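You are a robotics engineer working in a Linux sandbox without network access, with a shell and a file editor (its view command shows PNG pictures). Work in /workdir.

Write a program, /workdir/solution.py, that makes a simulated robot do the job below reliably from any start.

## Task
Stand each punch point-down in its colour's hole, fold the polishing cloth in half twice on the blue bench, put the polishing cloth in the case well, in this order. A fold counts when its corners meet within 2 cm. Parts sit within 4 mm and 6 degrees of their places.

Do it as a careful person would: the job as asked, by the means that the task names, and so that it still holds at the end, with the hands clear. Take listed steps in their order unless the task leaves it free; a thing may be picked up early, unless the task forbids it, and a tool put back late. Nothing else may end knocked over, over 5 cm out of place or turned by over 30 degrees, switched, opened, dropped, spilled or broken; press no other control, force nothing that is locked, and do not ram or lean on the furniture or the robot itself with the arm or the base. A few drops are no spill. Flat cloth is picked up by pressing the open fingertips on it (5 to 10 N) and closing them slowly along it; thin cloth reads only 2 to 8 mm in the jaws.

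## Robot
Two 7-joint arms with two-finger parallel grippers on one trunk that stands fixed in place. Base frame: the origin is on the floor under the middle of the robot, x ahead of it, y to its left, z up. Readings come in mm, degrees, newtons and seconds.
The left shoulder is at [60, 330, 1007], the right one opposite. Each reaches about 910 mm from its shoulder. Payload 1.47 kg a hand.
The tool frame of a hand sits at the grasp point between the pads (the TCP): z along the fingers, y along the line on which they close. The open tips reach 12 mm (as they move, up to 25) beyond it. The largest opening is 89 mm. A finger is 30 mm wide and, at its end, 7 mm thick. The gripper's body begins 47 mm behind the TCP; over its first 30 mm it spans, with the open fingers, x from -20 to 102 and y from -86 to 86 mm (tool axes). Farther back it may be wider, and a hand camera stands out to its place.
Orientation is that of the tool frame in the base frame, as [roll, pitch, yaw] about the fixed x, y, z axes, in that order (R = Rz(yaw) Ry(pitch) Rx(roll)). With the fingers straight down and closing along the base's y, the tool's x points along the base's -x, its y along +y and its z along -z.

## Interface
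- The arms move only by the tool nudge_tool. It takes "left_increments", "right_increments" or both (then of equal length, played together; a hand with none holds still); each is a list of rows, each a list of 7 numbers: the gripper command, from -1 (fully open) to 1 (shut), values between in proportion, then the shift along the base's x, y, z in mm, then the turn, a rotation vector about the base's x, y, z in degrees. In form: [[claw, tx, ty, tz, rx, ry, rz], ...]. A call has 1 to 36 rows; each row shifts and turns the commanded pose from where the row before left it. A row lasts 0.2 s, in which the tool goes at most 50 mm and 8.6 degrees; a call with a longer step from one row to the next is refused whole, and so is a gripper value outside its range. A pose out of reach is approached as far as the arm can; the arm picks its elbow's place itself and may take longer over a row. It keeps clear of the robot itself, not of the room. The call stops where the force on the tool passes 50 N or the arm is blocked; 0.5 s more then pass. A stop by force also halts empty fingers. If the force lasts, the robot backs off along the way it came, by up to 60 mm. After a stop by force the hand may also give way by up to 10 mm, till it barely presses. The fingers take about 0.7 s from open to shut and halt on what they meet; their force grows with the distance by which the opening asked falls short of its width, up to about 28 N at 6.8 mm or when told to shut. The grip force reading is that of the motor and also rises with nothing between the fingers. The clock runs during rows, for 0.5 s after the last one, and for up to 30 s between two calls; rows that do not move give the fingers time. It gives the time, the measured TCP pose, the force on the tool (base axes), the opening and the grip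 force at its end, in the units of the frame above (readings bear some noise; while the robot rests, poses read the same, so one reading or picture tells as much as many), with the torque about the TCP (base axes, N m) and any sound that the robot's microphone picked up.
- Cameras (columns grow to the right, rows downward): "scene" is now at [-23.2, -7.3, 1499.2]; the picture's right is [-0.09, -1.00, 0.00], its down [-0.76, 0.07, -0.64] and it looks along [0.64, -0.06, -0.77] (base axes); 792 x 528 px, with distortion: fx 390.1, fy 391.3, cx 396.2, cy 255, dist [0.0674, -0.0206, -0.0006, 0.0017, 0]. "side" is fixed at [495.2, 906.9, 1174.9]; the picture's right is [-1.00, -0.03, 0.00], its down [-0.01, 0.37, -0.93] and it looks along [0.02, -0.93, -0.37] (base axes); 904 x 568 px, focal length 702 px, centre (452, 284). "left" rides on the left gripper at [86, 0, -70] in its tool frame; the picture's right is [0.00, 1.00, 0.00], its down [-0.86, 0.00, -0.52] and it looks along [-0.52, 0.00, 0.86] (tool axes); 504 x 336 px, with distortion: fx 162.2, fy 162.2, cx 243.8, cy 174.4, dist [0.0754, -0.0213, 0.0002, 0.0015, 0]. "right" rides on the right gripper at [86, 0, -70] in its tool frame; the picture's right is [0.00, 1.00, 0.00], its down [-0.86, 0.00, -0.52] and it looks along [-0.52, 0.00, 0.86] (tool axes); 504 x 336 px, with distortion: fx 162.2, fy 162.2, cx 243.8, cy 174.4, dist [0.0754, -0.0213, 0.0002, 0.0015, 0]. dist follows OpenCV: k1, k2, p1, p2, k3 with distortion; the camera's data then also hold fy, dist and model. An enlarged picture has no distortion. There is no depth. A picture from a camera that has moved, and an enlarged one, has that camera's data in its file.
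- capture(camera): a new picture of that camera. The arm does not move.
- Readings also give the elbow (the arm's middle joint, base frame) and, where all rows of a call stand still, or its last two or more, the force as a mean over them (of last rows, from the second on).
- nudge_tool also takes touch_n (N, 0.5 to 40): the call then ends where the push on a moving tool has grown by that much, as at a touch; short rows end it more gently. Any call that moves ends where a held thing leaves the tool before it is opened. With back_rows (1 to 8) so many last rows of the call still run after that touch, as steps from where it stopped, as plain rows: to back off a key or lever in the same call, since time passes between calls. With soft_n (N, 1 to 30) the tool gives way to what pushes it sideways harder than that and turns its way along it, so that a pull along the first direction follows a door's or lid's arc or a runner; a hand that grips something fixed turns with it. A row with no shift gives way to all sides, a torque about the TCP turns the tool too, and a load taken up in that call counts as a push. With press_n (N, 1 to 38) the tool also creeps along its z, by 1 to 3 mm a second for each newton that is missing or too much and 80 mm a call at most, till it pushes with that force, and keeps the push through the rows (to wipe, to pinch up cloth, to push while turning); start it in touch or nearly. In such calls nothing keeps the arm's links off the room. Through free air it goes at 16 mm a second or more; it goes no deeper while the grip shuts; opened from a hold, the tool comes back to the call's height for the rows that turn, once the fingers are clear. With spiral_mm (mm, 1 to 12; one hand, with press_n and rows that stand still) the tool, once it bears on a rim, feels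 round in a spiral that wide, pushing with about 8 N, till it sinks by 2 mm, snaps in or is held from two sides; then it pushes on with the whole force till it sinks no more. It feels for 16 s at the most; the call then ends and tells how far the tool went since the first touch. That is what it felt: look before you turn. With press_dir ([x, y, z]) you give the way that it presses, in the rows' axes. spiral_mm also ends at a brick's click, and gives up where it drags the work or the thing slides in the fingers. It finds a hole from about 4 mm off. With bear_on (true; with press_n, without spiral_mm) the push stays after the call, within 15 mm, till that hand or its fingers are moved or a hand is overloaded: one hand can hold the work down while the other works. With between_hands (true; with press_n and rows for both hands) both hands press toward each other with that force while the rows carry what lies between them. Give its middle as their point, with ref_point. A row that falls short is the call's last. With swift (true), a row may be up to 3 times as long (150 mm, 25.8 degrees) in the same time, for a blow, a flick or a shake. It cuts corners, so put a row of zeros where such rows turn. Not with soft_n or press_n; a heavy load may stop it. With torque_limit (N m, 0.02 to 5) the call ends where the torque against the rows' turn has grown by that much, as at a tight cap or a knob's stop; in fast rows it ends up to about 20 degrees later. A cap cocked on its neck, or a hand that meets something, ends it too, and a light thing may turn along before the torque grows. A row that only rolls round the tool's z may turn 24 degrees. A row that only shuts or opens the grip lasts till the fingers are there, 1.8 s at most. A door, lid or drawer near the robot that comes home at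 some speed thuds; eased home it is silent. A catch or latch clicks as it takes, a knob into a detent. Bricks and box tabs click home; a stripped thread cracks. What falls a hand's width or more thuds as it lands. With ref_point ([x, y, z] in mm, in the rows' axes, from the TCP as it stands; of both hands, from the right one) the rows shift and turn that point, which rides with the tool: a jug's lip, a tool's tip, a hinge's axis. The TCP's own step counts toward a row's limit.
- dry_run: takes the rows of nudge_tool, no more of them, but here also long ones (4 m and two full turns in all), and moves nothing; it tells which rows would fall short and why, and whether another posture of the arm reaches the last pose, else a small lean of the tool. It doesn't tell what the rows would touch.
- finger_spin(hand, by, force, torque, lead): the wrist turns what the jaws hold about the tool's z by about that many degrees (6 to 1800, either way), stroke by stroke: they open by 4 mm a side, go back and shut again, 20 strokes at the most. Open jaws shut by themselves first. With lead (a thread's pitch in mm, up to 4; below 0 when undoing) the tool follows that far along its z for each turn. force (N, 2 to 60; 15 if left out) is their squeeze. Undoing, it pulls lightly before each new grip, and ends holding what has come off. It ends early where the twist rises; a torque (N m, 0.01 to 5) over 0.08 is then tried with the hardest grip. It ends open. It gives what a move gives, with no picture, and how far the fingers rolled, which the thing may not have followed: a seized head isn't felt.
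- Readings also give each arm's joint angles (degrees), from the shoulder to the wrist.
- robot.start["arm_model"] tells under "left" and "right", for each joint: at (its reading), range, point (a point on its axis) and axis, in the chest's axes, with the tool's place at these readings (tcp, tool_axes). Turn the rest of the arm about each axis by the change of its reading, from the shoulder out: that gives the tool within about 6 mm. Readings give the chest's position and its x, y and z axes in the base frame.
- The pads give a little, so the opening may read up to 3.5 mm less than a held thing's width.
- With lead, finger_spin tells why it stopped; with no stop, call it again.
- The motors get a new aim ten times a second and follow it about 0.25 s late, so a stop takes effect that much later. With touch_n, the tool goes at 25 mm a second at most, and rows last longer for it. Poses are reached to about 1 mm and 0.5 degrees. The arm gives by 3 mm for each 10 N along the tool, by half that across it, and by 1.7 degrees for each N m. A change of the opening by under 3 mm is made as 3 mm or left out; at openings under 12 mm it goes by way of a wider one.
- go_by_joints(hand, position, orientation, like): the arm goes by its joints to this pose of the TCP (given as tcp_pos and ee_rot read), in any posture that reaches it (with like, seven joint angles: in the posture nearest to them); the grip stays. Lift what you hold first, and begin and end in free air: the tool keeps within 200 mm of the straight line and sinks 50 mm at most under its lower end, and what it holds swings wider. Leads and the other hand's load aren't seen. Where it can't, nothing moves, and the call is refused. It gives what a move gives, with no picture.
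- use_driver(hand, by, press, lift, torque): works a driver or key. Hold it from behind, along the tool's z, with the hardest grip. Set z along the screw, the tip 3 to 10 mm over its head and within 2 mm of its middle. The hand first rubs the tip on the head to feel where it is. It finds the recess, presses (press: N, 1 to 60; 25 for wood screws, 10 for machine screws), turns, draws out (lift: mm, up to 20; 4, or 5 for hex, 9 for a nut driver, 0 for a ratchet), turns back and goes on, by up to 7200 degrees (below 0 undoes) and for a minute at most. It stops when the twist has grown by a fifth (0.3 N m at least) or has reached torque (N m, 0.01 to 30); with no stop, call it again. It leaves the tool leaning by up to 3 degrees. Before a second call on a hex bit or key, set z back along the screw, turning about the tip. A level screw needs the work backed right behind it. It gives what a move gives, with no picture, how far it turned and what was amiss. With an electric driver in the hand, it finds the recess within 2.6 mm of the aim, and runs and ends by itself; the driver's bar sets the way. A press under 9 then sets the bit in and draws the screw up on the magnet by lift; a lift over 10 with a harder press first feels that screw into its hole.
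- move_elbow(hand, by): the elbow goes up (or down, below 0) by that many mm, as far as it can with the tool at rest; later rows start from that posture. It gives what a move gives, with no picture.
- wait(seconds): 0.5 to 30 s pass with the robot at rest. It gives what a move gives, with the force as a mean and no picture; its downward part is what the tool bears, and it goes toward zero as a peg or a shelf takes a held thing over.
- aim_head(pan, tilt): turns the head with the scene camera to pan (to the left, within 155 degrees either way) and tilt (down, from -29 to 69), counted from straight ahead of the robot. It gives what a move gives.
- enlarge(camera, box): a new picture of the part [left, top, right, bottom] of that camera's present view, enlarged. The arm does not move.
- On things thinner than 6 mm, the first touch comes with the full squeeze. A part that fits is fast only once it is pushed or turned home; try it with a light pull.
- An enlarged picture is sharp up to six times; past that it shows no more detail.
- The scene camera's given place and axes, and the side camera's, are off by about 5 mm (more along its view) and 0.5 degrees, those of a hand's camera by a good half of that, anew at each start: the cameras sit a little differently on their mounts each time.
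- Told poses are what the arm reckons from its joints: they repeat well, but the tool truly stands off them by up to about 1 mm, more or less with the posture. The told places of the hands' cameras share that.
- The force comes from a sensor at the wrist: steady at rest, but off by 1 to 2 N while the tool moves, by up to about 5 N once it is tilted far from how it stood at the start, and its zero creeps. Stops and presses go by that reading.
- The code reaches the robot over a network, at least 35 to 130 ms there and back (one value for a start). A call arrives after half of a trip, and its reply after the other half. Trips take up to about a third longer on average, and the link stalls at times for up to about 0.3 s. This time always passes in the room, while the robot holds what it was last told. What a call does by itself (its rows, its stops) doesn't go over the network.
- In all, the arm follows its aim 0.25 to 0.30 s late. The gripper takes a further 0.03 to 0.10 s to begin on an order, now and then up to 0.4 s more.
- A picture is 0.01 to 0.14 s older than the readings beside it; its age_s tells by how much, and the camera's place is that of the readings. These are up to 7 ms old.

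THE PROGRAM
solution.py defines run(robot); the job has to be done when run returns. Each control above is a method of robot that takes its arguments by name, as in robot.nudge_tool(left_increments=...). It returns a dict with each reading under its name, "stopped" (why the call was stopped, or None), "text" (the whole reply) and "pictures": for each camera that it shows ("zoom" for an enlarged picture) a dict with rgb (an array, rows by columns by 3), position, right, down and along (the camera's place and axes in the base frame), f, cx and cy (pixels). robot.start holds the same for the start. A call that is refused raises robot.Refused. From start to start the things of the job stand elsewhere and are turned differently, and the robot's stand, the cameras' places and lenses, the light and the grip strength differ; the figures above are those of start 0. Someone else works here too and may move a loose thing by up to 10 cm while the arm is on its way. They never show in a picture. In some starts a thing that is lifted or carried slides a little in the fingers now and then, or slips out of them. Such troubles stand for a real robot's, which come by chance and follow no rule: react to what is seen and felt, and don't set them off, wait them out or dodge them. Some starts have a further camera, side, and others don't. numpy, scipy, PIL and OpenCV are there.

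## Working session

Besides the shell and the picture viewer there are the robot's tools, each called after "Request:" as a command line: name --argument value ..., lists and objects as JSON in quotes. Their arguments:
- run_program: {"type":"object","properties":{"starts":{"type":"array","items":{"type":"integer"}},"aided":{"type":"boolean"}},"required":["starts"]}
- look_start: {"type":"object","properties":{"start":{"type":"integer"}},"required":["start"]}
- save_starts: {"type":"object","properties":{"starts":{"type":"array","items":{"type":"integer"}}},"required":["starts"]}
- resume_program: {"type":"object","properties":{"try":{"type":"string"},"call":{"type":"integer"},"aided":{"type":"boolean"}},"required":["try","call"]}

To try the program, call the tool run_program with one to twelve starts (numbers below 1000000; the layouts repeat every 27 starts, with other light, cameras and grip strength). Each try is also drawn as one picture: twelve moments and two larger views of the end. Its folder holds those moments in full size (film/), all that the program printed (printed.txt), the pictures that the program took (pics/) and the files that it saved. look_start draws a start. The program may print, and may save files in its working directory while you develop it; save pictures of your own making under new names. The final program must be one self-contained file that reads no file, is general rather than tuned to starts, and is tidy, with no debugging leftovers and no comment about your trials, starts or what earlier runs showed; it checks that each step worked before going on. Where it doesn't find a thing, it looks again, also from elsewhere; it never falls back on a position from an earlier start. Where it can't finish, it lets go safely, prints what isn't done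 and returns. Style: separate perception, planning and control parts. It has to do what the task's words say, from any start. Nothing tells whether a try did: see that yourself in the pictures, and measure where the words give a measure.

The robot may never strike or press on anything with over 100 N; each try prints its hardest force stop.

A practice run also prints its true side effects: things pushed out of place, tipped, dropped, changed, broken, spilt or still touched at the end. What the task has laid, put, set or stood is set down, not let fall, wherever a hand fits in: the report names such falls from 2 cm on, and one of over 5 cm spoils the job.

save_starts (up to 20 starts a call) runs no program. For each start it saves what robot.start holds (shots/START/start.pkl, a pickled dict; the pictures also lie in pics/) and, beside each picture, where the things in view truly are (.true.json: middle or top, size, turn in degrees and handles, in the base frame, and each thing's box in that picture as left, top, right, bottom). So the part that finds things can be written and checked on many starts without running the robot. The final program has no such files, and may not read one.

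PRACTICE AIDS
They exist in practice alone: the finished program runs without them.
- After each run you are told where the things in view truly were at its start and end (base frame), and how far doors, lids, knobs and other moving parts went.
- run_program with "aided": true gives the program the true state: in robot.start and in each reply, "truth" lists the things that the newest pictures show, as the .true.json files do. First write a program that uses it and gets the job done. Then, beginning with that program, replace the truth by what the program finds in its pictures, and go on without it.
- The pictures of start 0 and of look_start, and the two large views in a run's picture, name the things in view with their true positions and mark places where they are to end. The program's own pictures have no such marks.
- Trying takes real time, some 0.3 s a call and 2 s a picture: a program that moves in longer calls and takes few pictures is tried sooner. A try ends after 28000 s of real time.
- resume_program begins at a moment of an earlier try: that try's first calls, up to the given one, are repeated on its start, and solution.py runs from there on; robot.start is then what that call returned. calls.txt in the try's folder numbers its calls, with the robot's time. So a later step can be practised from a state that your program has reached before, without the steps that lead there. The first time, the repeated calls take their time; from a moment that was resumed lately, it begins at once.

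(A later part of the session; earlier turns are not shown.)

View /workdir/v/a.png

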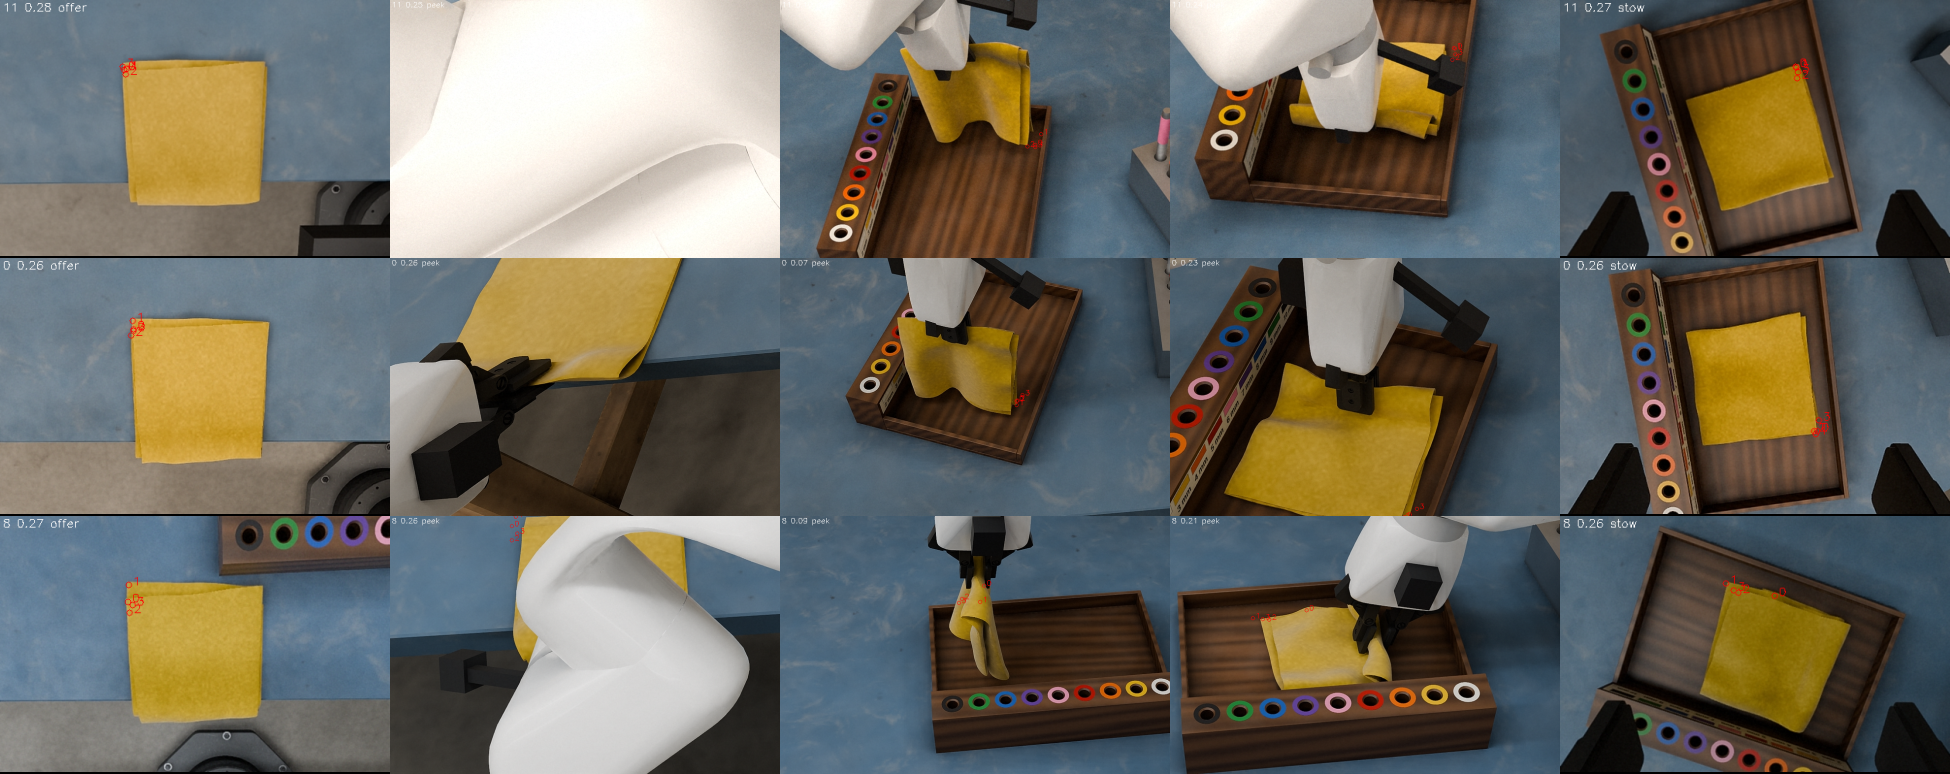

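```bash
cd /workdir; wc -l src/*.py; cat build.sh; cat src/74_cloth.py
```

```text
  151 src/10_geometry.py
  111 src/20_camera.py
  161 src/25_case_seen.py
  105 src/30_cloth_seen.py
   62 src/50_plan_reach.py
   75 src/52_plan_punch.py
  194 src/54_plan_cloth.py
  129 src/60_rig.py
  126 src/62_bench.py
  112 src/70_punches.py
  102 src/72_handling.py
  129 src/74_cloth.py
 1457 total
#!/bin/bash
cd /workdir
if [ $# = 0 ]; then cat src/*.py > solution.py; else (cat src/*.py | sed 's/^def run(robot):/def real_run(robot):/'; cat dev/head.py; for f in "$@"; do cat dev/$f.py; done) > solution.py; fi
python -m pyflakes solution.py 2>/dev/null; python -m py_compile solution.py


class ClothJob:
    """Spreads the cloth out, folds it twice and lays it in the well."""

    def __init__(self, rig, bench):
        self.rig, self.bench, self.hands = rig, bench, Handling(rig)
        self.folds = 0          # how many folds have been made, if the outline bears them out
        self.crease = None      # the way that the first crease faces
        self.hung = False

    def do(self):
        """Takes the step that the cloth's present shape calls for, until it lies in the well."""
        bench = self.bench
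        bench.locate_edge()
        bench.locate_cloth()
        for _ in range(9):
            if self.folds == 2 and is_folded(bench.cloth, 2):
                if self.stow():
                    return
            elif self.folds and is_folded(bench.cloth, 1):
                self.fold_again()
            elif is_flat(bench.cloth):
                self.fold_once()
            else:
                self.hang()
        raise Failed("the cloth is not folded and in the well")

    def shove(self, goal, by=0.0, radius=250.0):
        """Slides the cloth as a whole, so that its middle comes to the goal."""
        bench = self.bench
        way = plan_shove(LEFT, bench.cloth.centre, np.asarray(goal, float), by, case_points(bench.case))
        self.hands.slide(LEFT, way)
        if self.crease is not None:
            self.crease += by
        return bench.locate_cloth(goal, radius)

    def hang(self):
        """Hangs the cloth off the bench by a corner and draws it back up."""
        bench, cloth = self.bench, self.bench.cloth
        corner, lane = choose_corner(cloth, self.hung), plan_lane(bench.case, bench.edge)
        outward = bearing(corner.point - cloth.centre)
        behind = ((cloth.centre - cloth.points) @ unit(outward)).max()
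        goal = np.array([bench.edge + behind - 25, lane])
        expected = goal + [length(corner.point - cloth.centre), 0]
        corner = min(self.shove(goal, -outward).corners, key=lambda k: k.doubt + 0.5 * length(k.point - expected))
        note("corner", corner.point, corner.inward, corner.doubt)
        self.hands.hang(*plan_hang(corner, bench.edge, lane))
        self.crease, self.hung = None, True
        bench.locate_cloth([bench.edge, lane] + DRAWN_TO)

    def iron(self):
        """Wipes the corners of the flat cloth, since one that curls would be folded over."""
        bench, cloth = self.bench, self.bench.cloth
        outwards = cloth.box(FOLD_ANGLE).angle + np.array([225, 135, 45, -45])
        ways = [iron_way(cloth.extreme(outward), outward) for outward in outwards]
        for way in ways:
            if room(LEFT, way, 0, case_points(bench.case)) > 10 and bench.travel(LEFT, way[0], 0):
                self.hands.iron(way)
        bench.locate_cloth(cloth.centre)

    def fold_once(self):
        """Both hands lift the cloth by its middle line and lay the hanging halves down together."""
        rig, bench, hands = self.rig, self.bench, self.hands
        self.iron()
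        centre, angle, span = middle_line(bench.cloth, bench.cloth.box(FOLD_ANGLE).angle)
        ways = plan_tent(centre, angle, span, case_points(bench.case), 6)
        if ways is None:
            return self.hang()
        note("tent", centre, angle, np.array([lean_of(pose.R) for pose in ways[RIGHT]]))
        self.hung = False
        for hand, way in ways.items():
            bench.travel(hand, with_tips_at(way[0], PINCH_OPENING, 70), opening=PINCH_OPENING)
        if hands.pinch({hand: way[0] for hand, way in ways.items()}):
            rig.move({hand: way[1:] for hand, way in ways.items()}, step=25)
        hands.release(ways)
        bench.travel(RIGHT, PARK[RIGHT])
        self.folds, self.crease = 1, bench.locate_cloth(centre).box(angle).angle

    def offer(self, lane, facing):
        """Squares the folded cloth up to the bench's edge, jutting over it, with the side that faces
        that way turned to the back."""
        box = self.bench.cloth.box(facing)
        goal = [self.bench.edge - GRIP_GAP - GRIP_DEPTH + box.size[0] / 2, lane]
        return self.shove(goal, -wrap(box.angle), box.size.max() / 2 + 60).box()

    def fold_again(self):
        """The left hand takes one end of the strip at the bench's edge and turns it over like a page."""
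        rig, bench, hands = self.rig, self.bench, self.hands
        self.hung = False
        strip = self.shove([bench.edge + 170, EDGE_LANE[LEFT]], -bench.cloth.lengthwise().angle).box()
        if self.crease is not None:
            outward = nearest(strip.angle + 90, self.crease, 180)
            for along in (85, -85):
                hands.dab(strip.centre + along * unit(strip.angle) + (strip.size[1] / 2 - 12) * unit(outward), outward)
            bench.locate_cloth(strip.centre, 200)
        strip = self.offer(EDGE_LANE[LEFT], 0)
        grip = grip_spot(strip, bench.edge)
        if hands.scoop(LEFT, scoop_way(LEFT, grip, strip.angle, 4)):
            rig.go(LEFT, *page_turn(strip, grip), step=25)
        hands.release([LEFT], 60)
        self.folds = 2
        square = bench.locate_cloth(strip.centre + [70, 0], 160).box()
        hands.dab(square.centre - (square.size[0] / 2 - 12) * unit(square.angle), square.angle)
        bench.locate_cloth(square.centre, 130)

    def stow(self):
        rig, bench, hands = self.rig, self.bench, self.hands
        hand, way, info = plan_lay(bench.case, bench.edge)
        note("lay", hand, np.array(info))
        if hand == RIGHT:
            self.offer(bench.case.left_end + 130, 0)
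        square = self.offer(EDGE_LANE[hand], 0)
        grip = grip_spot(square, bench.edge)
        if hand == RIGHT:
            bench.travel(LEFT, PARK[LEFT])
        approach = scoop_way(hand, grip, square.angle, 8)
        bench.travel(hand, approach[0][1])
        if hands.scoop(hand, approach):
            peek(hand)
            rig.go(hand, *lift_way(hand, grip, square.angle, 290), step=30)
            rig.go(hand, *way[:2], step=35)
            peek(hand); note("cloth over")
            rig.go(hand, *way[2:], step=18); peek(hand); note("cloth laid")
        hands.release([hand])
        bench.travel(hand, viewpoint(hand, at_height(bench.case.well, HOLE_FLOOR), 380, azimuth(hand, bench.case.well), 25), opening=OPEN)
        rig.look(hand, circle(bench.case.well, 170, HOLE_FLOOR))
        note("cloth well", bench.case.well)
        return True
```

```bash
cd /workdir; cat src/54_plan_cloth.py
```

```text
WRIST_NEAR = 185.0
SHOVE_OPENING = 80.0
PINCH_OPENING = 50.0
RIDGE_WIDTH = 13.0          # closing further under pressure would tuck a second pleat in
PINCH_INSET = {LEFT: 18.0, RIGHT: 25.0}     # the right hand leans, and touches with its tips' near corners
GRIP_DEPTH = 22.0           # how much of an edge the jaws take
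GRIP_GAP = 6.0              # between the fingertips and the bench's edge
PAGE_RUN_ON = 16.0          # an end that is let go upright falls forward by that much
EDGE_LANE = {LEFT: 600.0, RIGHT: 90.0}      # the y at which a hand has room to work level with the bench's edge
GRIP_LEAN = {LEFT: 48.0, RIGHT: 44.0}
DRAW_ANGLE = -15.0          # cloth drawn square over the bench's edge may catch on it
DRAWN_TO = np.array([222.0, -77.0])         # where the cloth's middle comes to lie, from the edge and the lane
FOLD_ANGLE = -55.0          # the way that one of its sides then faces


def in_reach(hand, pose_at, leans):
    """The first of the leans at which the wrist is neither too far from the shoulder nor too near."""
    for lean in leans:
        pose = pose_at(lean)
        if WRIST_NEAR < stretch(hand, pose) < WRIST_REACH - 8:
            break
    return pose


LEANS = sorted(range(-30, 56), key=abs)


def leaning(hand, xy, height, R):
    """Shut fingertips at xy, tilted from R along the arm no more than the reach demands."""
    along = turn("z", azimuth(hand, xy))
    return in_reach(hand, lambda lean: tip_pose(xy, height, along @ turn("y", -lean) @ along.T @ R), LEANS)


def pitched(hand, xy, height, yaw):
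    """Like `leaning`, but with both fingertips level."""
    return in_reach(hand, lambda pitch: tip_pose(xy, height, pointing_down(yaw, pitch)), LEANS)


def edgewise(heading, lean):
    """Tool axes for holding a sheet by its faces: the fingers lean toward `heading` and the jaws
    close in the upright plane of that heading."""
    return pointing_down(heading + 90, 0, -lean)


def tip_height(pose, opening):
    """How far the lowest point of the fingers stands above the bench."""
    corners = np.array([[x, side * (opening / 2 + 5), tip_reach(opening)] for x in (-11, 11) for side in (-1, 1)])
    return float((pose.p + corners @ pose.R.T)[:, 2].min() - BENCH_Z)


def with_tips_at(pose, opening, height):
    return Pose(pose.p + [0, 0, height - tip_height(pose, opening)], pose.R)


def case_points(case):
    """Points on the case's rim and bar, and on the punches in it."""
    def outline(corners, z):
        return at_height(np.concatenate(np.linspace(corners, np.roll(corners, 1, 0), 24)), z)

    return np.r_[outline(case.corners, WELL_RIM), outline(case.bar, HOLE_TOP),
                 punch_points({colour: case.hole(colour) for colour in COLOURS})]


def room(hand, poses, opening, obstacles):
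    """The least clearance along the poses; below zero if one is out of reach."""
    return min(clearance(pose, opening, obstacles) if reachable(hand, pose) else -1.0 for pose in poses)


def plan_shove(hand, start, goal, by, obstacles, height=0.0):
    """Poses that slide two fingertips from start to goal while turning by that angle, or None."""
    for swivel in sorted(range(-135, 136, 15), key=abs):
        yaw = azimuth(hand, (start + goal) / 2) + swivel - by / 2
        way = [pitched(hand, start + share * (goal - start), height, yaw + share * by)
               for share in np.linspace(0, 1, 5)]
        if max(lean_of(pose.R) for pose in way) < 32 and room(hand, way, SHOVE_OPENING, obstacles) > 10:
            return way
    return None


def choose_corner(cloth, just_hung):
    """The bend of the outline that is likeliest to be a free corner. After a hanging, it is to be a
    neighbour of the corner that was pinned, so that the pleats of that hanging are pulled apart."""
    pinned = cloth.extreme(DRAW_ANGLE)

    def doubt(corner):
        return corner.doubt + just_hung * 0.2 * min(abs(length(corner.point - pinned) - CLOTH_SIDE), 100)

    return min(cloth.corners, key=doubt)


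def lift_way(hand, grip, heading, height):
    """Poses that raise an edge gripped at the bench's edge until the cloth hangs over the bench."""
    return [leaning(hand, grip + [x, 0], up, edgewise(heading, lean))
            for x, up, lean in ((10, 45, GRIP_LEAN[hand] - 10), (70, 150, 15), (120, height, 0))]


def plan_hang(corner, edge, lane):
    """Two lists of poses for a pin on the corner. The first pushes the cloth off the bench's edge and
    sweeps along it till all of the cloth hangs; the second draws it back up, which irons it out."""
    start, brink = corner.point + 26 * unit(corner.inward), edge + 18
    askew = wrap(corner.inward - 180 - 0.7 * DRAW_ANGLE)
    off = [(start + [brink, start[1]]) / 2, [brink, start[1]]] + [[brink, lane + y] for y in (180, 40, -110, 0)]
    back = [[brink, lane] + along * unit(DRAW_ANGLE) for along in (100, 200, 300, 400)]
    off, back = ([leaning(LEFT, np.array(xy), 0, pointing_down(-askew / 2)) for xy in way] for way in (off, back))
    return [leaning(LEFT, start, 0, pointing_down(askew / 2))] + off, back


def iron_way(tip, outward):
    """Poses that bring the shut fingertips down on a corner from within, and wipe out over its tip."""
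    R = pointing_down(nearest(outward + 90, azimuth(LEFT, tip), 180))
    return [with_tips_at(leaning(LEFT, tip + along * unit(outward), 0, R), 0, height)
            for along, height in ((-24, 50), (-24, 20), (-10, 5), (0, 5))]


def tent_ways(centre, angle, span, back):
    """For each hand, poses that pinch the cloth's middle line, lift it till both halves hang, draw
    `back`, and lay the halves down together toward `angle`."""
    spots = {hand: centre + (span / 2 - PINCH_INSET[hand]) * unit(angle + side)
             for hand, side in ((LEFT, 90), (RIGHT, -90))}
    stations = [(0, 0), (0, 60), (0, 155), (-back, 150), (5 - back, 125), (80 - back, 55), (130 - back, 16),
                (145 - back, 10)]
    return {hand: [pitched(hand, spot + along * unit(angle), height, angle + 90) for along, height in stations]
            for hand, spot in spots.items()}


def plan_tent(centre, angle, span, obstacles, margin):
    """The tent ways that ask the least lean of the right hand and leave it room, or None."""
    choices = [tent_ways(centre, angle, span, back) for back in (80, 60, 40, 20, 0, 100)]
    choices = [ways for ways in choices if all(room(hand, way, PINCH_OPENING, obstacles) > margin
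                                               for hand, way in ways.items())]
    return min(choices, key=lambda ways: round(max(lean_of(pose.R) for pose in ways[RIGHT]) / 5), default=None)


def plan_lane(case, edge):
    """The y at which to hang the cloth over the edge. Drawn up from there, it comes to lie as near to
    the right hand as the case allows, but no nearer than that hand needs."""
    obstacles = case_points(case)
    axes = np.array([unit(FOLD_ANGLE), unit(FOLD_ANGLE + 90)])
    for lane in np.arange(634 - 0.62 * edge, 600, 10):
        centre = np.array([edge, lane]) + DRAWN_TO
        if (np.abs((obstacles[:, :2] - centre) @ axes.T).max(1).min() > CLOTH_SIDE / 2 + 20
                and plan_tent(centre, FOLD_ANGLE, CLOTH_SIDE, obstacles, 22)):
            break
    return float(lane)


def grip_spot(box, edge):
    """Where the fingertips meet on the middle line of cloth that juts over the bench's edge."""
    return box.centre + (edge - GRIP_GAP - box.centre[0]) / unit(box.angle)[0] * unit(box.angle)


def scoop_way(hand, grip, heading, thickness):
    """(opening, pose) pairs that bring the near fingertip under jutting cloth, even if it droops, raise
    it, and close the far finger on it."""
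    R = edgewise(heading, GRIP_LEAN[hand])
    upward = R[:, 1] * np.sign(R[2, 1])
    return [(opening, Pose(at_height(grip - back * unit(heading), BENCH_Z + height) + opening / 2 * upward
                           - tip_reach(opening) * R[:, 2], R))
            for opening, back, height in ((80, 50, 90), (80, 50, -24), (80, 2, -24), (80, 2, -10), (62, 2, 0),
                                          (44, 2, 1), (26, 2, 1), (thickness + 8, 2, 1), (thickness, 2, 1))]


def page_turn(grip, heading, to_far_end):
    """Poses that carry the strip's near end, held at `grip`, up over the middle and down onto its far end.
    The way up leaves the strip slack, so that it is not drawn along."""
    span = 2 * to_far_end - CLOTH_SIDE - PAGE_RUN_ON
    stations = [(20, 38, 38), (52, 80, 20), (120, 112, 0), (0.72 * span, 98, -8), (0.93 * span, 50, -10), (span, 14, -10)]
    return [leaning(LEFT, grip + along * unit(heading), height, edgewise(heading, lean))
            for along, height, lean in stations]


def lay_way(hand, case, heading, flip):
    """Poses that lower the folded cloth, held by an edge, into the well and lay it down with its free
    end toward `heading`; with a flip of 180 degrees it comes to lie on its other face."""
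    hanging = CLOTH_SIDE / 2 - GRIP_DEPTH
    stations = [(hanging + 10, 290, 0), (hanging + 10, hanging + 25, 0), (hanging - 8, hanging - 4, 5),
                (75, 78, 12), (22, 32, 15), (0, 18, 15)]
    return [leaning(hand, case.well + (along - hanging + CLOTH_SIDE / 4) * unit(heading), height,
                    edgewise(heading, lean) @ turn("z", flip)) for along, height, lean in stations]


def plan_lay(case, edge):
    """(hand, poses) for laying the cloth along the well, its held edge as level as can be."""
    obstacles, choices = case_points(case), []
    passage = obstacles[obstacles[:, 1] > EDGE_LANE[RIGHT] - 100, 0].min(initial=np.inf) - edge
    toll = {LEFT: 0, RIGHT: 9 + max(0, 135 - passage) + max(0, 275 - edge)}
    for hand, heading, flip in product((LEFT, RIGHT), (case.angle, case.angle + 180), (0, 180)):
        way = lay_way(hand, case, heading, flip)
        skew = max(np.degrees(np.arcsin(abs(pose.R[2, 0]))) for pose in way[1:])
        free = min(room(hand, way, 0, obstacles), room(hand, way[-1:], 50, obstacles))
        choices.append((skew + 3 * max(0, 12 - free) + toll[hand] + flip / 60, hand, way, (heading, flip, skew, free, passage)))
    return min(choices, key=lambda choice: choice[0])[1:]
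```

```bash
cd /workdir; cat src/60_rig.py src/62_bench.py src/72_handling.py
```

```text
# ----------------------------------------------------------------------------------------------
# Control
# ----------------------------------------------------------------------------------------------

class Failed(Exception):
    """A step of the job could not be done."""


def jaw_command(opening):
    return float(np.clip(1 - 2 * opening / OPEN, -1, 1))


def swing(hand, start, goal):
    """The turn from start to goal as (change of yaw, change of lean); the yaw goes the way round
    that keeps the wrist within its range."""
    yaws = [nearest(yaw_of(pose.R), azimuth(hand, pose.p), 360) for pose in (start, goal)]
    lean = turn("z", -yaws[1]) @ goal.R @ (turn("z", -yaws[0]) @ start.R).T
    return yaws[1] - yaws[0], Rotation.from_matrix(lean).as_rotvec(degrees=True)


def rows_needed(hand, start, goal, step):
    yaw, lean = swing(hand, start, goal)
    return int(max(1, np.ceil(length(goal.p - start.p) / step), np.ceil(np.hypot(yaw, length(lean)) / 8)))


def increments(hand, start, goal, count):
    yaw, lean = swing(hand, start, goal)
    first = yaw_of(start.R)
    axes = [turn("z", first + yaw * s) @ Rotation.from_rotvec(lean * s, degrees=True).as_matrix()
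            @ turn("z", -first) @ start.R for s in np.linspace(0, 1, count + 1)]
    return [[*(goal.p - start.p) / count, *Rotation.from_matrix(b @ a.T).as_rotvec(degrees=True)]
            for a, b in zip(axes, axes[1:])]


class Rig:
    """The robot's controls, in terms of poses, openings and pictures."""

    STILL = [0.0] * 6

    def __init__(self, robot):
        self.robot = robot
        self.state = robot.start
        self.opening = {hand: OPEN for hand in SHOULDER}
        self.mount_error = {hand: np.zeros(6) for hand in SHOULDER}
        self.wide = {}

    def pose(self, hand):
        R = Rotation.from_euler("xyz", self.state[f"{hand}_ee_rot"], degrees=True).as_matrix()
        return Pose(np.array(self.state[f"{hand}_tcp_pos"], float), R)

    def force(self, hand):
        return np.array(self.state[f"{hand}_contact_force"], float)

    def width(self, hand):
        return self.state[f"{hand}_gripper_width"]

    def squeeze(self, hand):
        return self.state[f"{hand}_finger_force"]

    def play(self, rows, **options):
        """Runs rows of [opening, shift, turn] for one or both hands; tells why it stopped, if it did."""
        count = max(map(len, rows.values()))
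        for first in range(0, count, 36):
            part = {hand: own[first:first + 36] for hand, own in rows.items()}
            self.opening.update({hand: own[-1][0] for hand, own in part.items()})
            self.state = self.robot.nudge_tool(**options, **{
                f"{hand}_increments": [[jaw_command(row[0]), *map(float, row[1:])] for row in own]
                for hand, own in part.items()})
            if self.state["stopped"]:
                break
        return self.state["stopped"]

    def move(self, ways, step=48.0, **options):
        """Takes each hand through its list of poses, leg by leg together."""
        rows = {hand: [] for hand in ways}
        at = {hand: self.pose(hand) for hand in ways}
        for leg in range(max(map(len, ways.values()))):
            goal = {hand: way[min(leg, len(way) - 1)] for hand, way in ways.items()}
            count = max(rows_needed(hand, at[hand], goal[hand], step) for hand in ways)
            for hand in ways:
                rows[hand] += [[self.opening[hand], *row] for row in increments(hand, at[hand], goal[hand], count)]
            at = goal
        return self.play(rows, **options)

    def go(self, hand, *poses, opening=None, **options):
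        if opening is not None:
            self.opening[hand] = opening
        return self.move({hand: poses}, **options)

    def arrived(self, hand, pose, within=8.0):
        return length(self.pose(hand).p - pose.p) < within

    def raised(self, hand, by):
        pose = self.pose(hand)
        return Pose(pose.p + [0, 0, by], pose.R)

    def jaws(self, hands, *openings, **options):
        return self.play({hand: [[opening, *self.STILL] for opening in openings] for hand in hands}, **options)

    def rest(self, hand, pose):
        """Goes by the joints, which also unwinds the arm into its usual posture."""
        angles = Rotation.from_matrix(pose.R).as_euler("xyz", degrees=True)
        try:
            self.state = self.robot.go_by_joints(hand=hand, position=pose.p.tolist(), orientation=angles.tolist(),
                                                 like=[0, -10, 0, 100, 0, 90, 0])
        except self.robot.Refused:
            self.go(hand, pose)

    def _picture(self, camera, data):
        picture = Picture(data)
        return picture.shifted(self.mount_error[camera]) if camera in SHOULDER else picture

    def capture(self, camera):
        data = self.robot.capture(camera=camera)["pictures"][camera]
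        self.wide[camera] = Picture(data), self.pose(camera) if camera in SHOULDER else None
        return self._picture(camera, data)

    def look(self, camera, points):
        """An enlarged picture that just holds these points."""
        if camera not in self.wide:
            self.capture(camera)
        wide, then = self.wide[camera]
        if then is not None:
            now = self.pose(camera)
            points = (points - now.p) @ now.R @ then.R.T + then.p
        box = [int(round(edge)) for edge in wide.frame(points)]
        return self._picture(camera, self.robot.enlarge(camera=camera, box=box)["pictures"]["zoom"])


PARK = {LEFT: Pose(np.array([330.0, 560.0, 1100.0]), pointing_down(20)),
        RIGHT: Pose(np.array([330.0, -560.0, 1100.0]), pointing_down(-20))}
WORK_AREA = np.array([620.0, -120.0])
TRAVEL_HEIGHT = BENCH_Z + 185       # the fingertips pass over everything at this height


class Bench:
    """What is known about the things on the bench, and the looks that keep it up to date."""

    def __init__(self, rig):
        self.rig = rig
        self.case = None
        self.rack = None
        self.placed = []
        self.edge = None
        self.cloth = None

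    def travel(self, hand, goal, opening=None):
        """Up to the travel height, across, and down to the goal; tells whether the hand got there."""
        def aloft(pose, extra=0.0):
            return leaning(hand, tip_of(pose), max(TRAVEL_HEIGHT + extra, tip_of(pose)[2]) - BENCH_Z, pose.R)

        rig = self.rig
        for attempt in range(3):
            if attempt == 2:
                rig.go(hand, aloft(rig.pose(hand), 50))
                rig.rest(hand, aloft(goal, 50))
            start = rig.pose(hand)
            stopped = rig.go(hand, *[aloft(pose) for pose in (start, goal) if tip_of(pose)[2] < TRAVEL_HEIGHT - 1],
                             goal, opening=opening)
            if rig.arrived(hand, goal) or (stopped and "force" in stopped):
                break
            note("travel short", hand, rig.pose(hand).p - goal.p, [l for l in rig.state["text"].split("\n") if "reach" in l] if not stopped else stopped[:70])
        return rig.arrived(hand, goal)

    def overviews(self, hand):
        """Wide pictures of the bench from one place after another."""
        self.rig.rest(hand, PARK[hand])
        yield self.rig.capture("scene")
        side = 1 if hand == LEFT else -1
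        for y in (150, 400, -50):
            target = np.array([620, side * y, BENCH_Z])
            self.travel(hand, viewpoint(hand, target, 450, azimuth(hand, target), 30), opening=OPEN)
            yield self.rig.capture(hand)

    def search(self, hand, find, confirm, what):
        """Looks for a thing from afar until a close look confirms the place."""
        for picture in self.overviews(hand):
            guess = find(picture)
            found = None if guess is None else confirm(guess)
            if found is not None:
                return found
        raise Failed(f"the {what} is nowhere to be seen")

    def view_case(self, hand, case, swivel=0.0, pitch=30.0, margin=30.0):
        """(picture, case) from a close look at the rings near where they are thought to be, or None."""
        self.travel(hand, viewpoint(hand, at_height(case.middle, HOLE_TOP), 270,
                                    azimuth(hand, case.middle) + swivel, pitch))
        picture = self.rig.look(hand, np.r_[circle(case.hole(COLOURS[0]), margin, HOLE_TOP),
                                            circle(case.hole(COLOURS[-1]), margin, HOLE_TOP)])
        found = find_case(picture, case.middle, margin + 20)
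        return None if found is None else (picture, found)

    def locate_case(self, hand):
        seen = self.case and self.view_case(hand, self.case, margin=110)
        self.case = (seen or self.search(hand, lambda picture: find_case(picture, WORK_AREA, 380),
                                         lambda guess: self.view_case(hand, guess, margin=60), "case"))[1]

    def calibrate(self, hand):
        """Measures how the hand's camera sits on its mount, from three looks at the rings."""
        for _ in range(3):
            sightings = [self.view_case(hand, self.case, swivel, pitch)
                         for swivel, pitch in ((-80, 0), (0, 30), (80, 0))]
            if all(sightings) and np.ptp([case.middle for _, case in sightings], axis=0).max() < 15:
                error, self.case = mount_error(sightings)
                self.rig.mount_error[hand] += error
                note("mount", hand, error)
                return
            self.locate_case(hand)

    def view_rack(self, middle, angle, margin=30.0):
        """The rack and its punches from a close look at its side, or None."""
        wanted = [colour for colour in COLOURS if colour not in self.placed]
        target = at_height(middle, HOLE_TOP + 35)
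        self.travel(RIGHT, viewpoint(RIGHT, target, 290, nearest(angle, azimuth(RIGHT, middle), 180) + 90, 0),
                    opening=OPEN)
        rack = find_rack(self.rig.look(RIGHT, circle(middle, 140 + margin, target[2])), middle, margin + 20, wanted)
        return rack if rack and rack.punches else None

    def locate_rack(self):
        seen = self.rack and self.view_rack(self.rack.middle, self.rack.angle, margin=110)
        self.rack = seen or self.search(RIGHT, lambda picture: locate_rack(picture, WORK_AREA - [0, 100], 330),
                                        lambda guess: self.view_rack(*guess, margin=50), "rack")
        note("rack", self.rack.middle, self.rack.angle, len(self.rack.punches))

    def look_down(self, xy, radius):
        """A picture of the bench round xy from the left hand, taken from straight above."""
        self.travel(LEFT, viewpoint(LEFT, at_height(np.asarray(xy) - [115, 0], BENCH_Z), 450, 0, 15), OPEN)
        return self.rig.look(LEFT, circle(xy, radius, BENCH_Z))

    def locate_edge(self):
        y = self.case.left_end + 300
        guess = find_bench_edge(self.rig.capture("scene"), [350, y - 300], 220)
        for x in ([] if guess is None else [guess + 20]) + [300, 450]:
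            self.edge = find_bench_edge(self.look_down([x + 60, y], 170), [x, y], 100)
            if self.edge is not None:
                return
        raise Failed("the bench's edge is nowhere to be seen")

    def view_cloth(self, around, radius=250.0):
        """The cloth's outline from above, or None; looks again if it lies off the middle of the picture."""
        for _ in range(3):
            cloth = find_cloth(self.look_down(around, radius), around, radius + 60, self.case)
            if cloth is None or np.abs(cloth.points - around).max() < radius - 5:
                break
            around, radius = cloth.centre, 250.0
        return cloth

    def locate_cloth(self, around=None, radius=250.0):
        seen = None if around is None else self.view_cloth(np.asarray(around, float), radius)
        self.cloth = seen or self.search(LEFT, lambda picture: find_cloth(picture, [620, 300], 560, self.case),
                                         lambda guess: self.view_cloth(guess.centre), "cloth")
        note("cloth", self.cloth.centre)
        return self.cloth


PIN_FORCE = 25.0            # enough to hold cloth that catches on the bench's edge


class Handling:
    """The ways in which the hands take hold of cloth."""

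    def __init__(self, rig):
        self.rig = rig

    def press(self, poses, force, opening):
        """Sets the fingertips down on the cloth."""
        rig = self.rig
        rig.opening.update(dict.fromkeys(poses, opening))
        rig.move({hand: [with_tips_at(pose, opening, height) for height in (70, 16, 5)]
                  for hand, pose in poses.items()})
        rig.jaws(poses, *[opening] * 3, press_n=force, press_dir=DOWN)

    def lift(self, hands, by=70.0):
        ways = {hand: [self.rig.raised(hand, by)] for hand in hands}
        for _ in range(3):
            if not self.rig.move(ways):
                break

    def drag(self, hand, way, force):
        """Takes the pressing fingertips along the way; tells whether they came to its end."""
        rig, opening = self.rig, self.rig.opening[hand]
        level = min(tip_height(rig.pose(hand), opening), 10)
        way = [with_tips_at(pose, opening, level) for pose in way]
        rig.go(hand, *way, step=32, press_n=force, press_dir=DOWN)
        return rig.arrived(hand, way[-1], 25)

    def slide(self, hand, way):
        """Moves the cloth under two fingertips from the first pose through the others."""
        self.press({hand: way[0]}, 5.5, SHOVE_OPENING)
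        self.drag(hand, way[1:], 5.5)
        self.lift([hand])

    def hang(self, off, back):
        """Pins a corner and takes it along both ways. The pin is not lifted while the cloth hangs from it."""
        self.press({LEFT: off[0]}, PIN_FORCE, 0)
        self.drag(LEFT, off[1:], PIN_FORCE)
        for _ in range(3):
            if self.drag(LEFT, [pose for pose in back if pose.p[0] > self.rig.pose(LEFT).p[0]] or back[-1:], PIN_FORCE):
                break
        self.lift([LEFT])

    def dab(self, xy, yaw):
        """Presses a crease flat under two fingertips."""
        self.press({LEFT: pitched(LEFT, xy, 0, nearest(yaw, azimuth(LEFT, xy), 180))}, 18, SHOVE_OPENING)
        self.lift([LEFT], 30)

    def iron(self, way):
        """Wipes a corner flat."""
        rig = self.rig
        rig.go(LEFT, *way[:3], opening=0, step=20)
        rig.jaws([LEFT], 0, 0, 0, press_n=6, press_dir=DOWN)
        self.drag(LEFT, way[3:], 6)
        self.lift([LEFT], 45)

    def holds(self, hand):
        return 1.0 < self.rig.width(hand) < 25

    def squeeze(self, hands):
        """Shuts the jaws anew where they have not taken a firm hold."""
        for hand in hands:
            if self.rig.squeeze(hand) < 15:
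                self.rig.jaws([hand], self.rig.width(hand) + 5, 0)
        note(" hold", *[(self.rig.width(hand), self.rig.squeeze(hand)) for hand in hands])
        return all(map(self.holds, hands))

    def pinch(self, poses):
        """Gathers flat cloth between the pressing fingertips."""
        rig = self.rig
        self.press(poses, 6, PINCH_OPENING)
        openings = np.linspace(PINCH_OPENING, RIDGE_WIDTH, 10)
        swung = np.maximum(np.diff(tip_reach(openings)), 0)
        rig.play({hand: [[opening, *(pose.R @ [0.4 * (-1) ** i, 0, -out]), 0, 0, 0]
                         for i, (opening, out) in enumerate(zip(openings[1:], swung))]
                  for hand, pose in poses.items()}, press_n=6, press_dir=DOWN)
        rig.play({hand: [[opening, 0, 0, up, 0, 0, 0] for opening, up in ((RIDGE_WIDTH, 2.5), (0, 0.5), (0, 0.5))]
                  for hand in poses})
        return self.squeeze(poses)

    def scoop(self, hand, way):
        """Takes cloth that juts over the bench's edge by its faces."""
        rig = self.rig
        rig.go(hand, *[pose for _, pose in way[:3]], opening=way[0][0], step=35)
        if not rig.arrived(hand, way[2][1], 5):
            return False
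        poses = [rig.pose(hand)] + [pose for _, pose in way[3:]]
        rows = [[opening, *(to.p - at.p), 0, 0, 0] for (opening, _), at, to in zip(way[3:], poses, poses[1:])]
        rig.play({hand: rows[:-1] + [[0, *rows[-1][1:]], [0, *rig.STILL]]})
        return self.squeeze([hand])

    def release(self, hands, opening=50.0):
        """Opens the jaws and draws them back along the fingers."""
        rig = self.rig
        rig.jaws(hands, opening / 2, opening)
        rig.move({hand: [Pose(rig.pose(hand).p - 35 * rig.pose(hand).R[:, 2], rig.pose(hand).R)] for hand in hands})
        self.lift(hands, 45)
```

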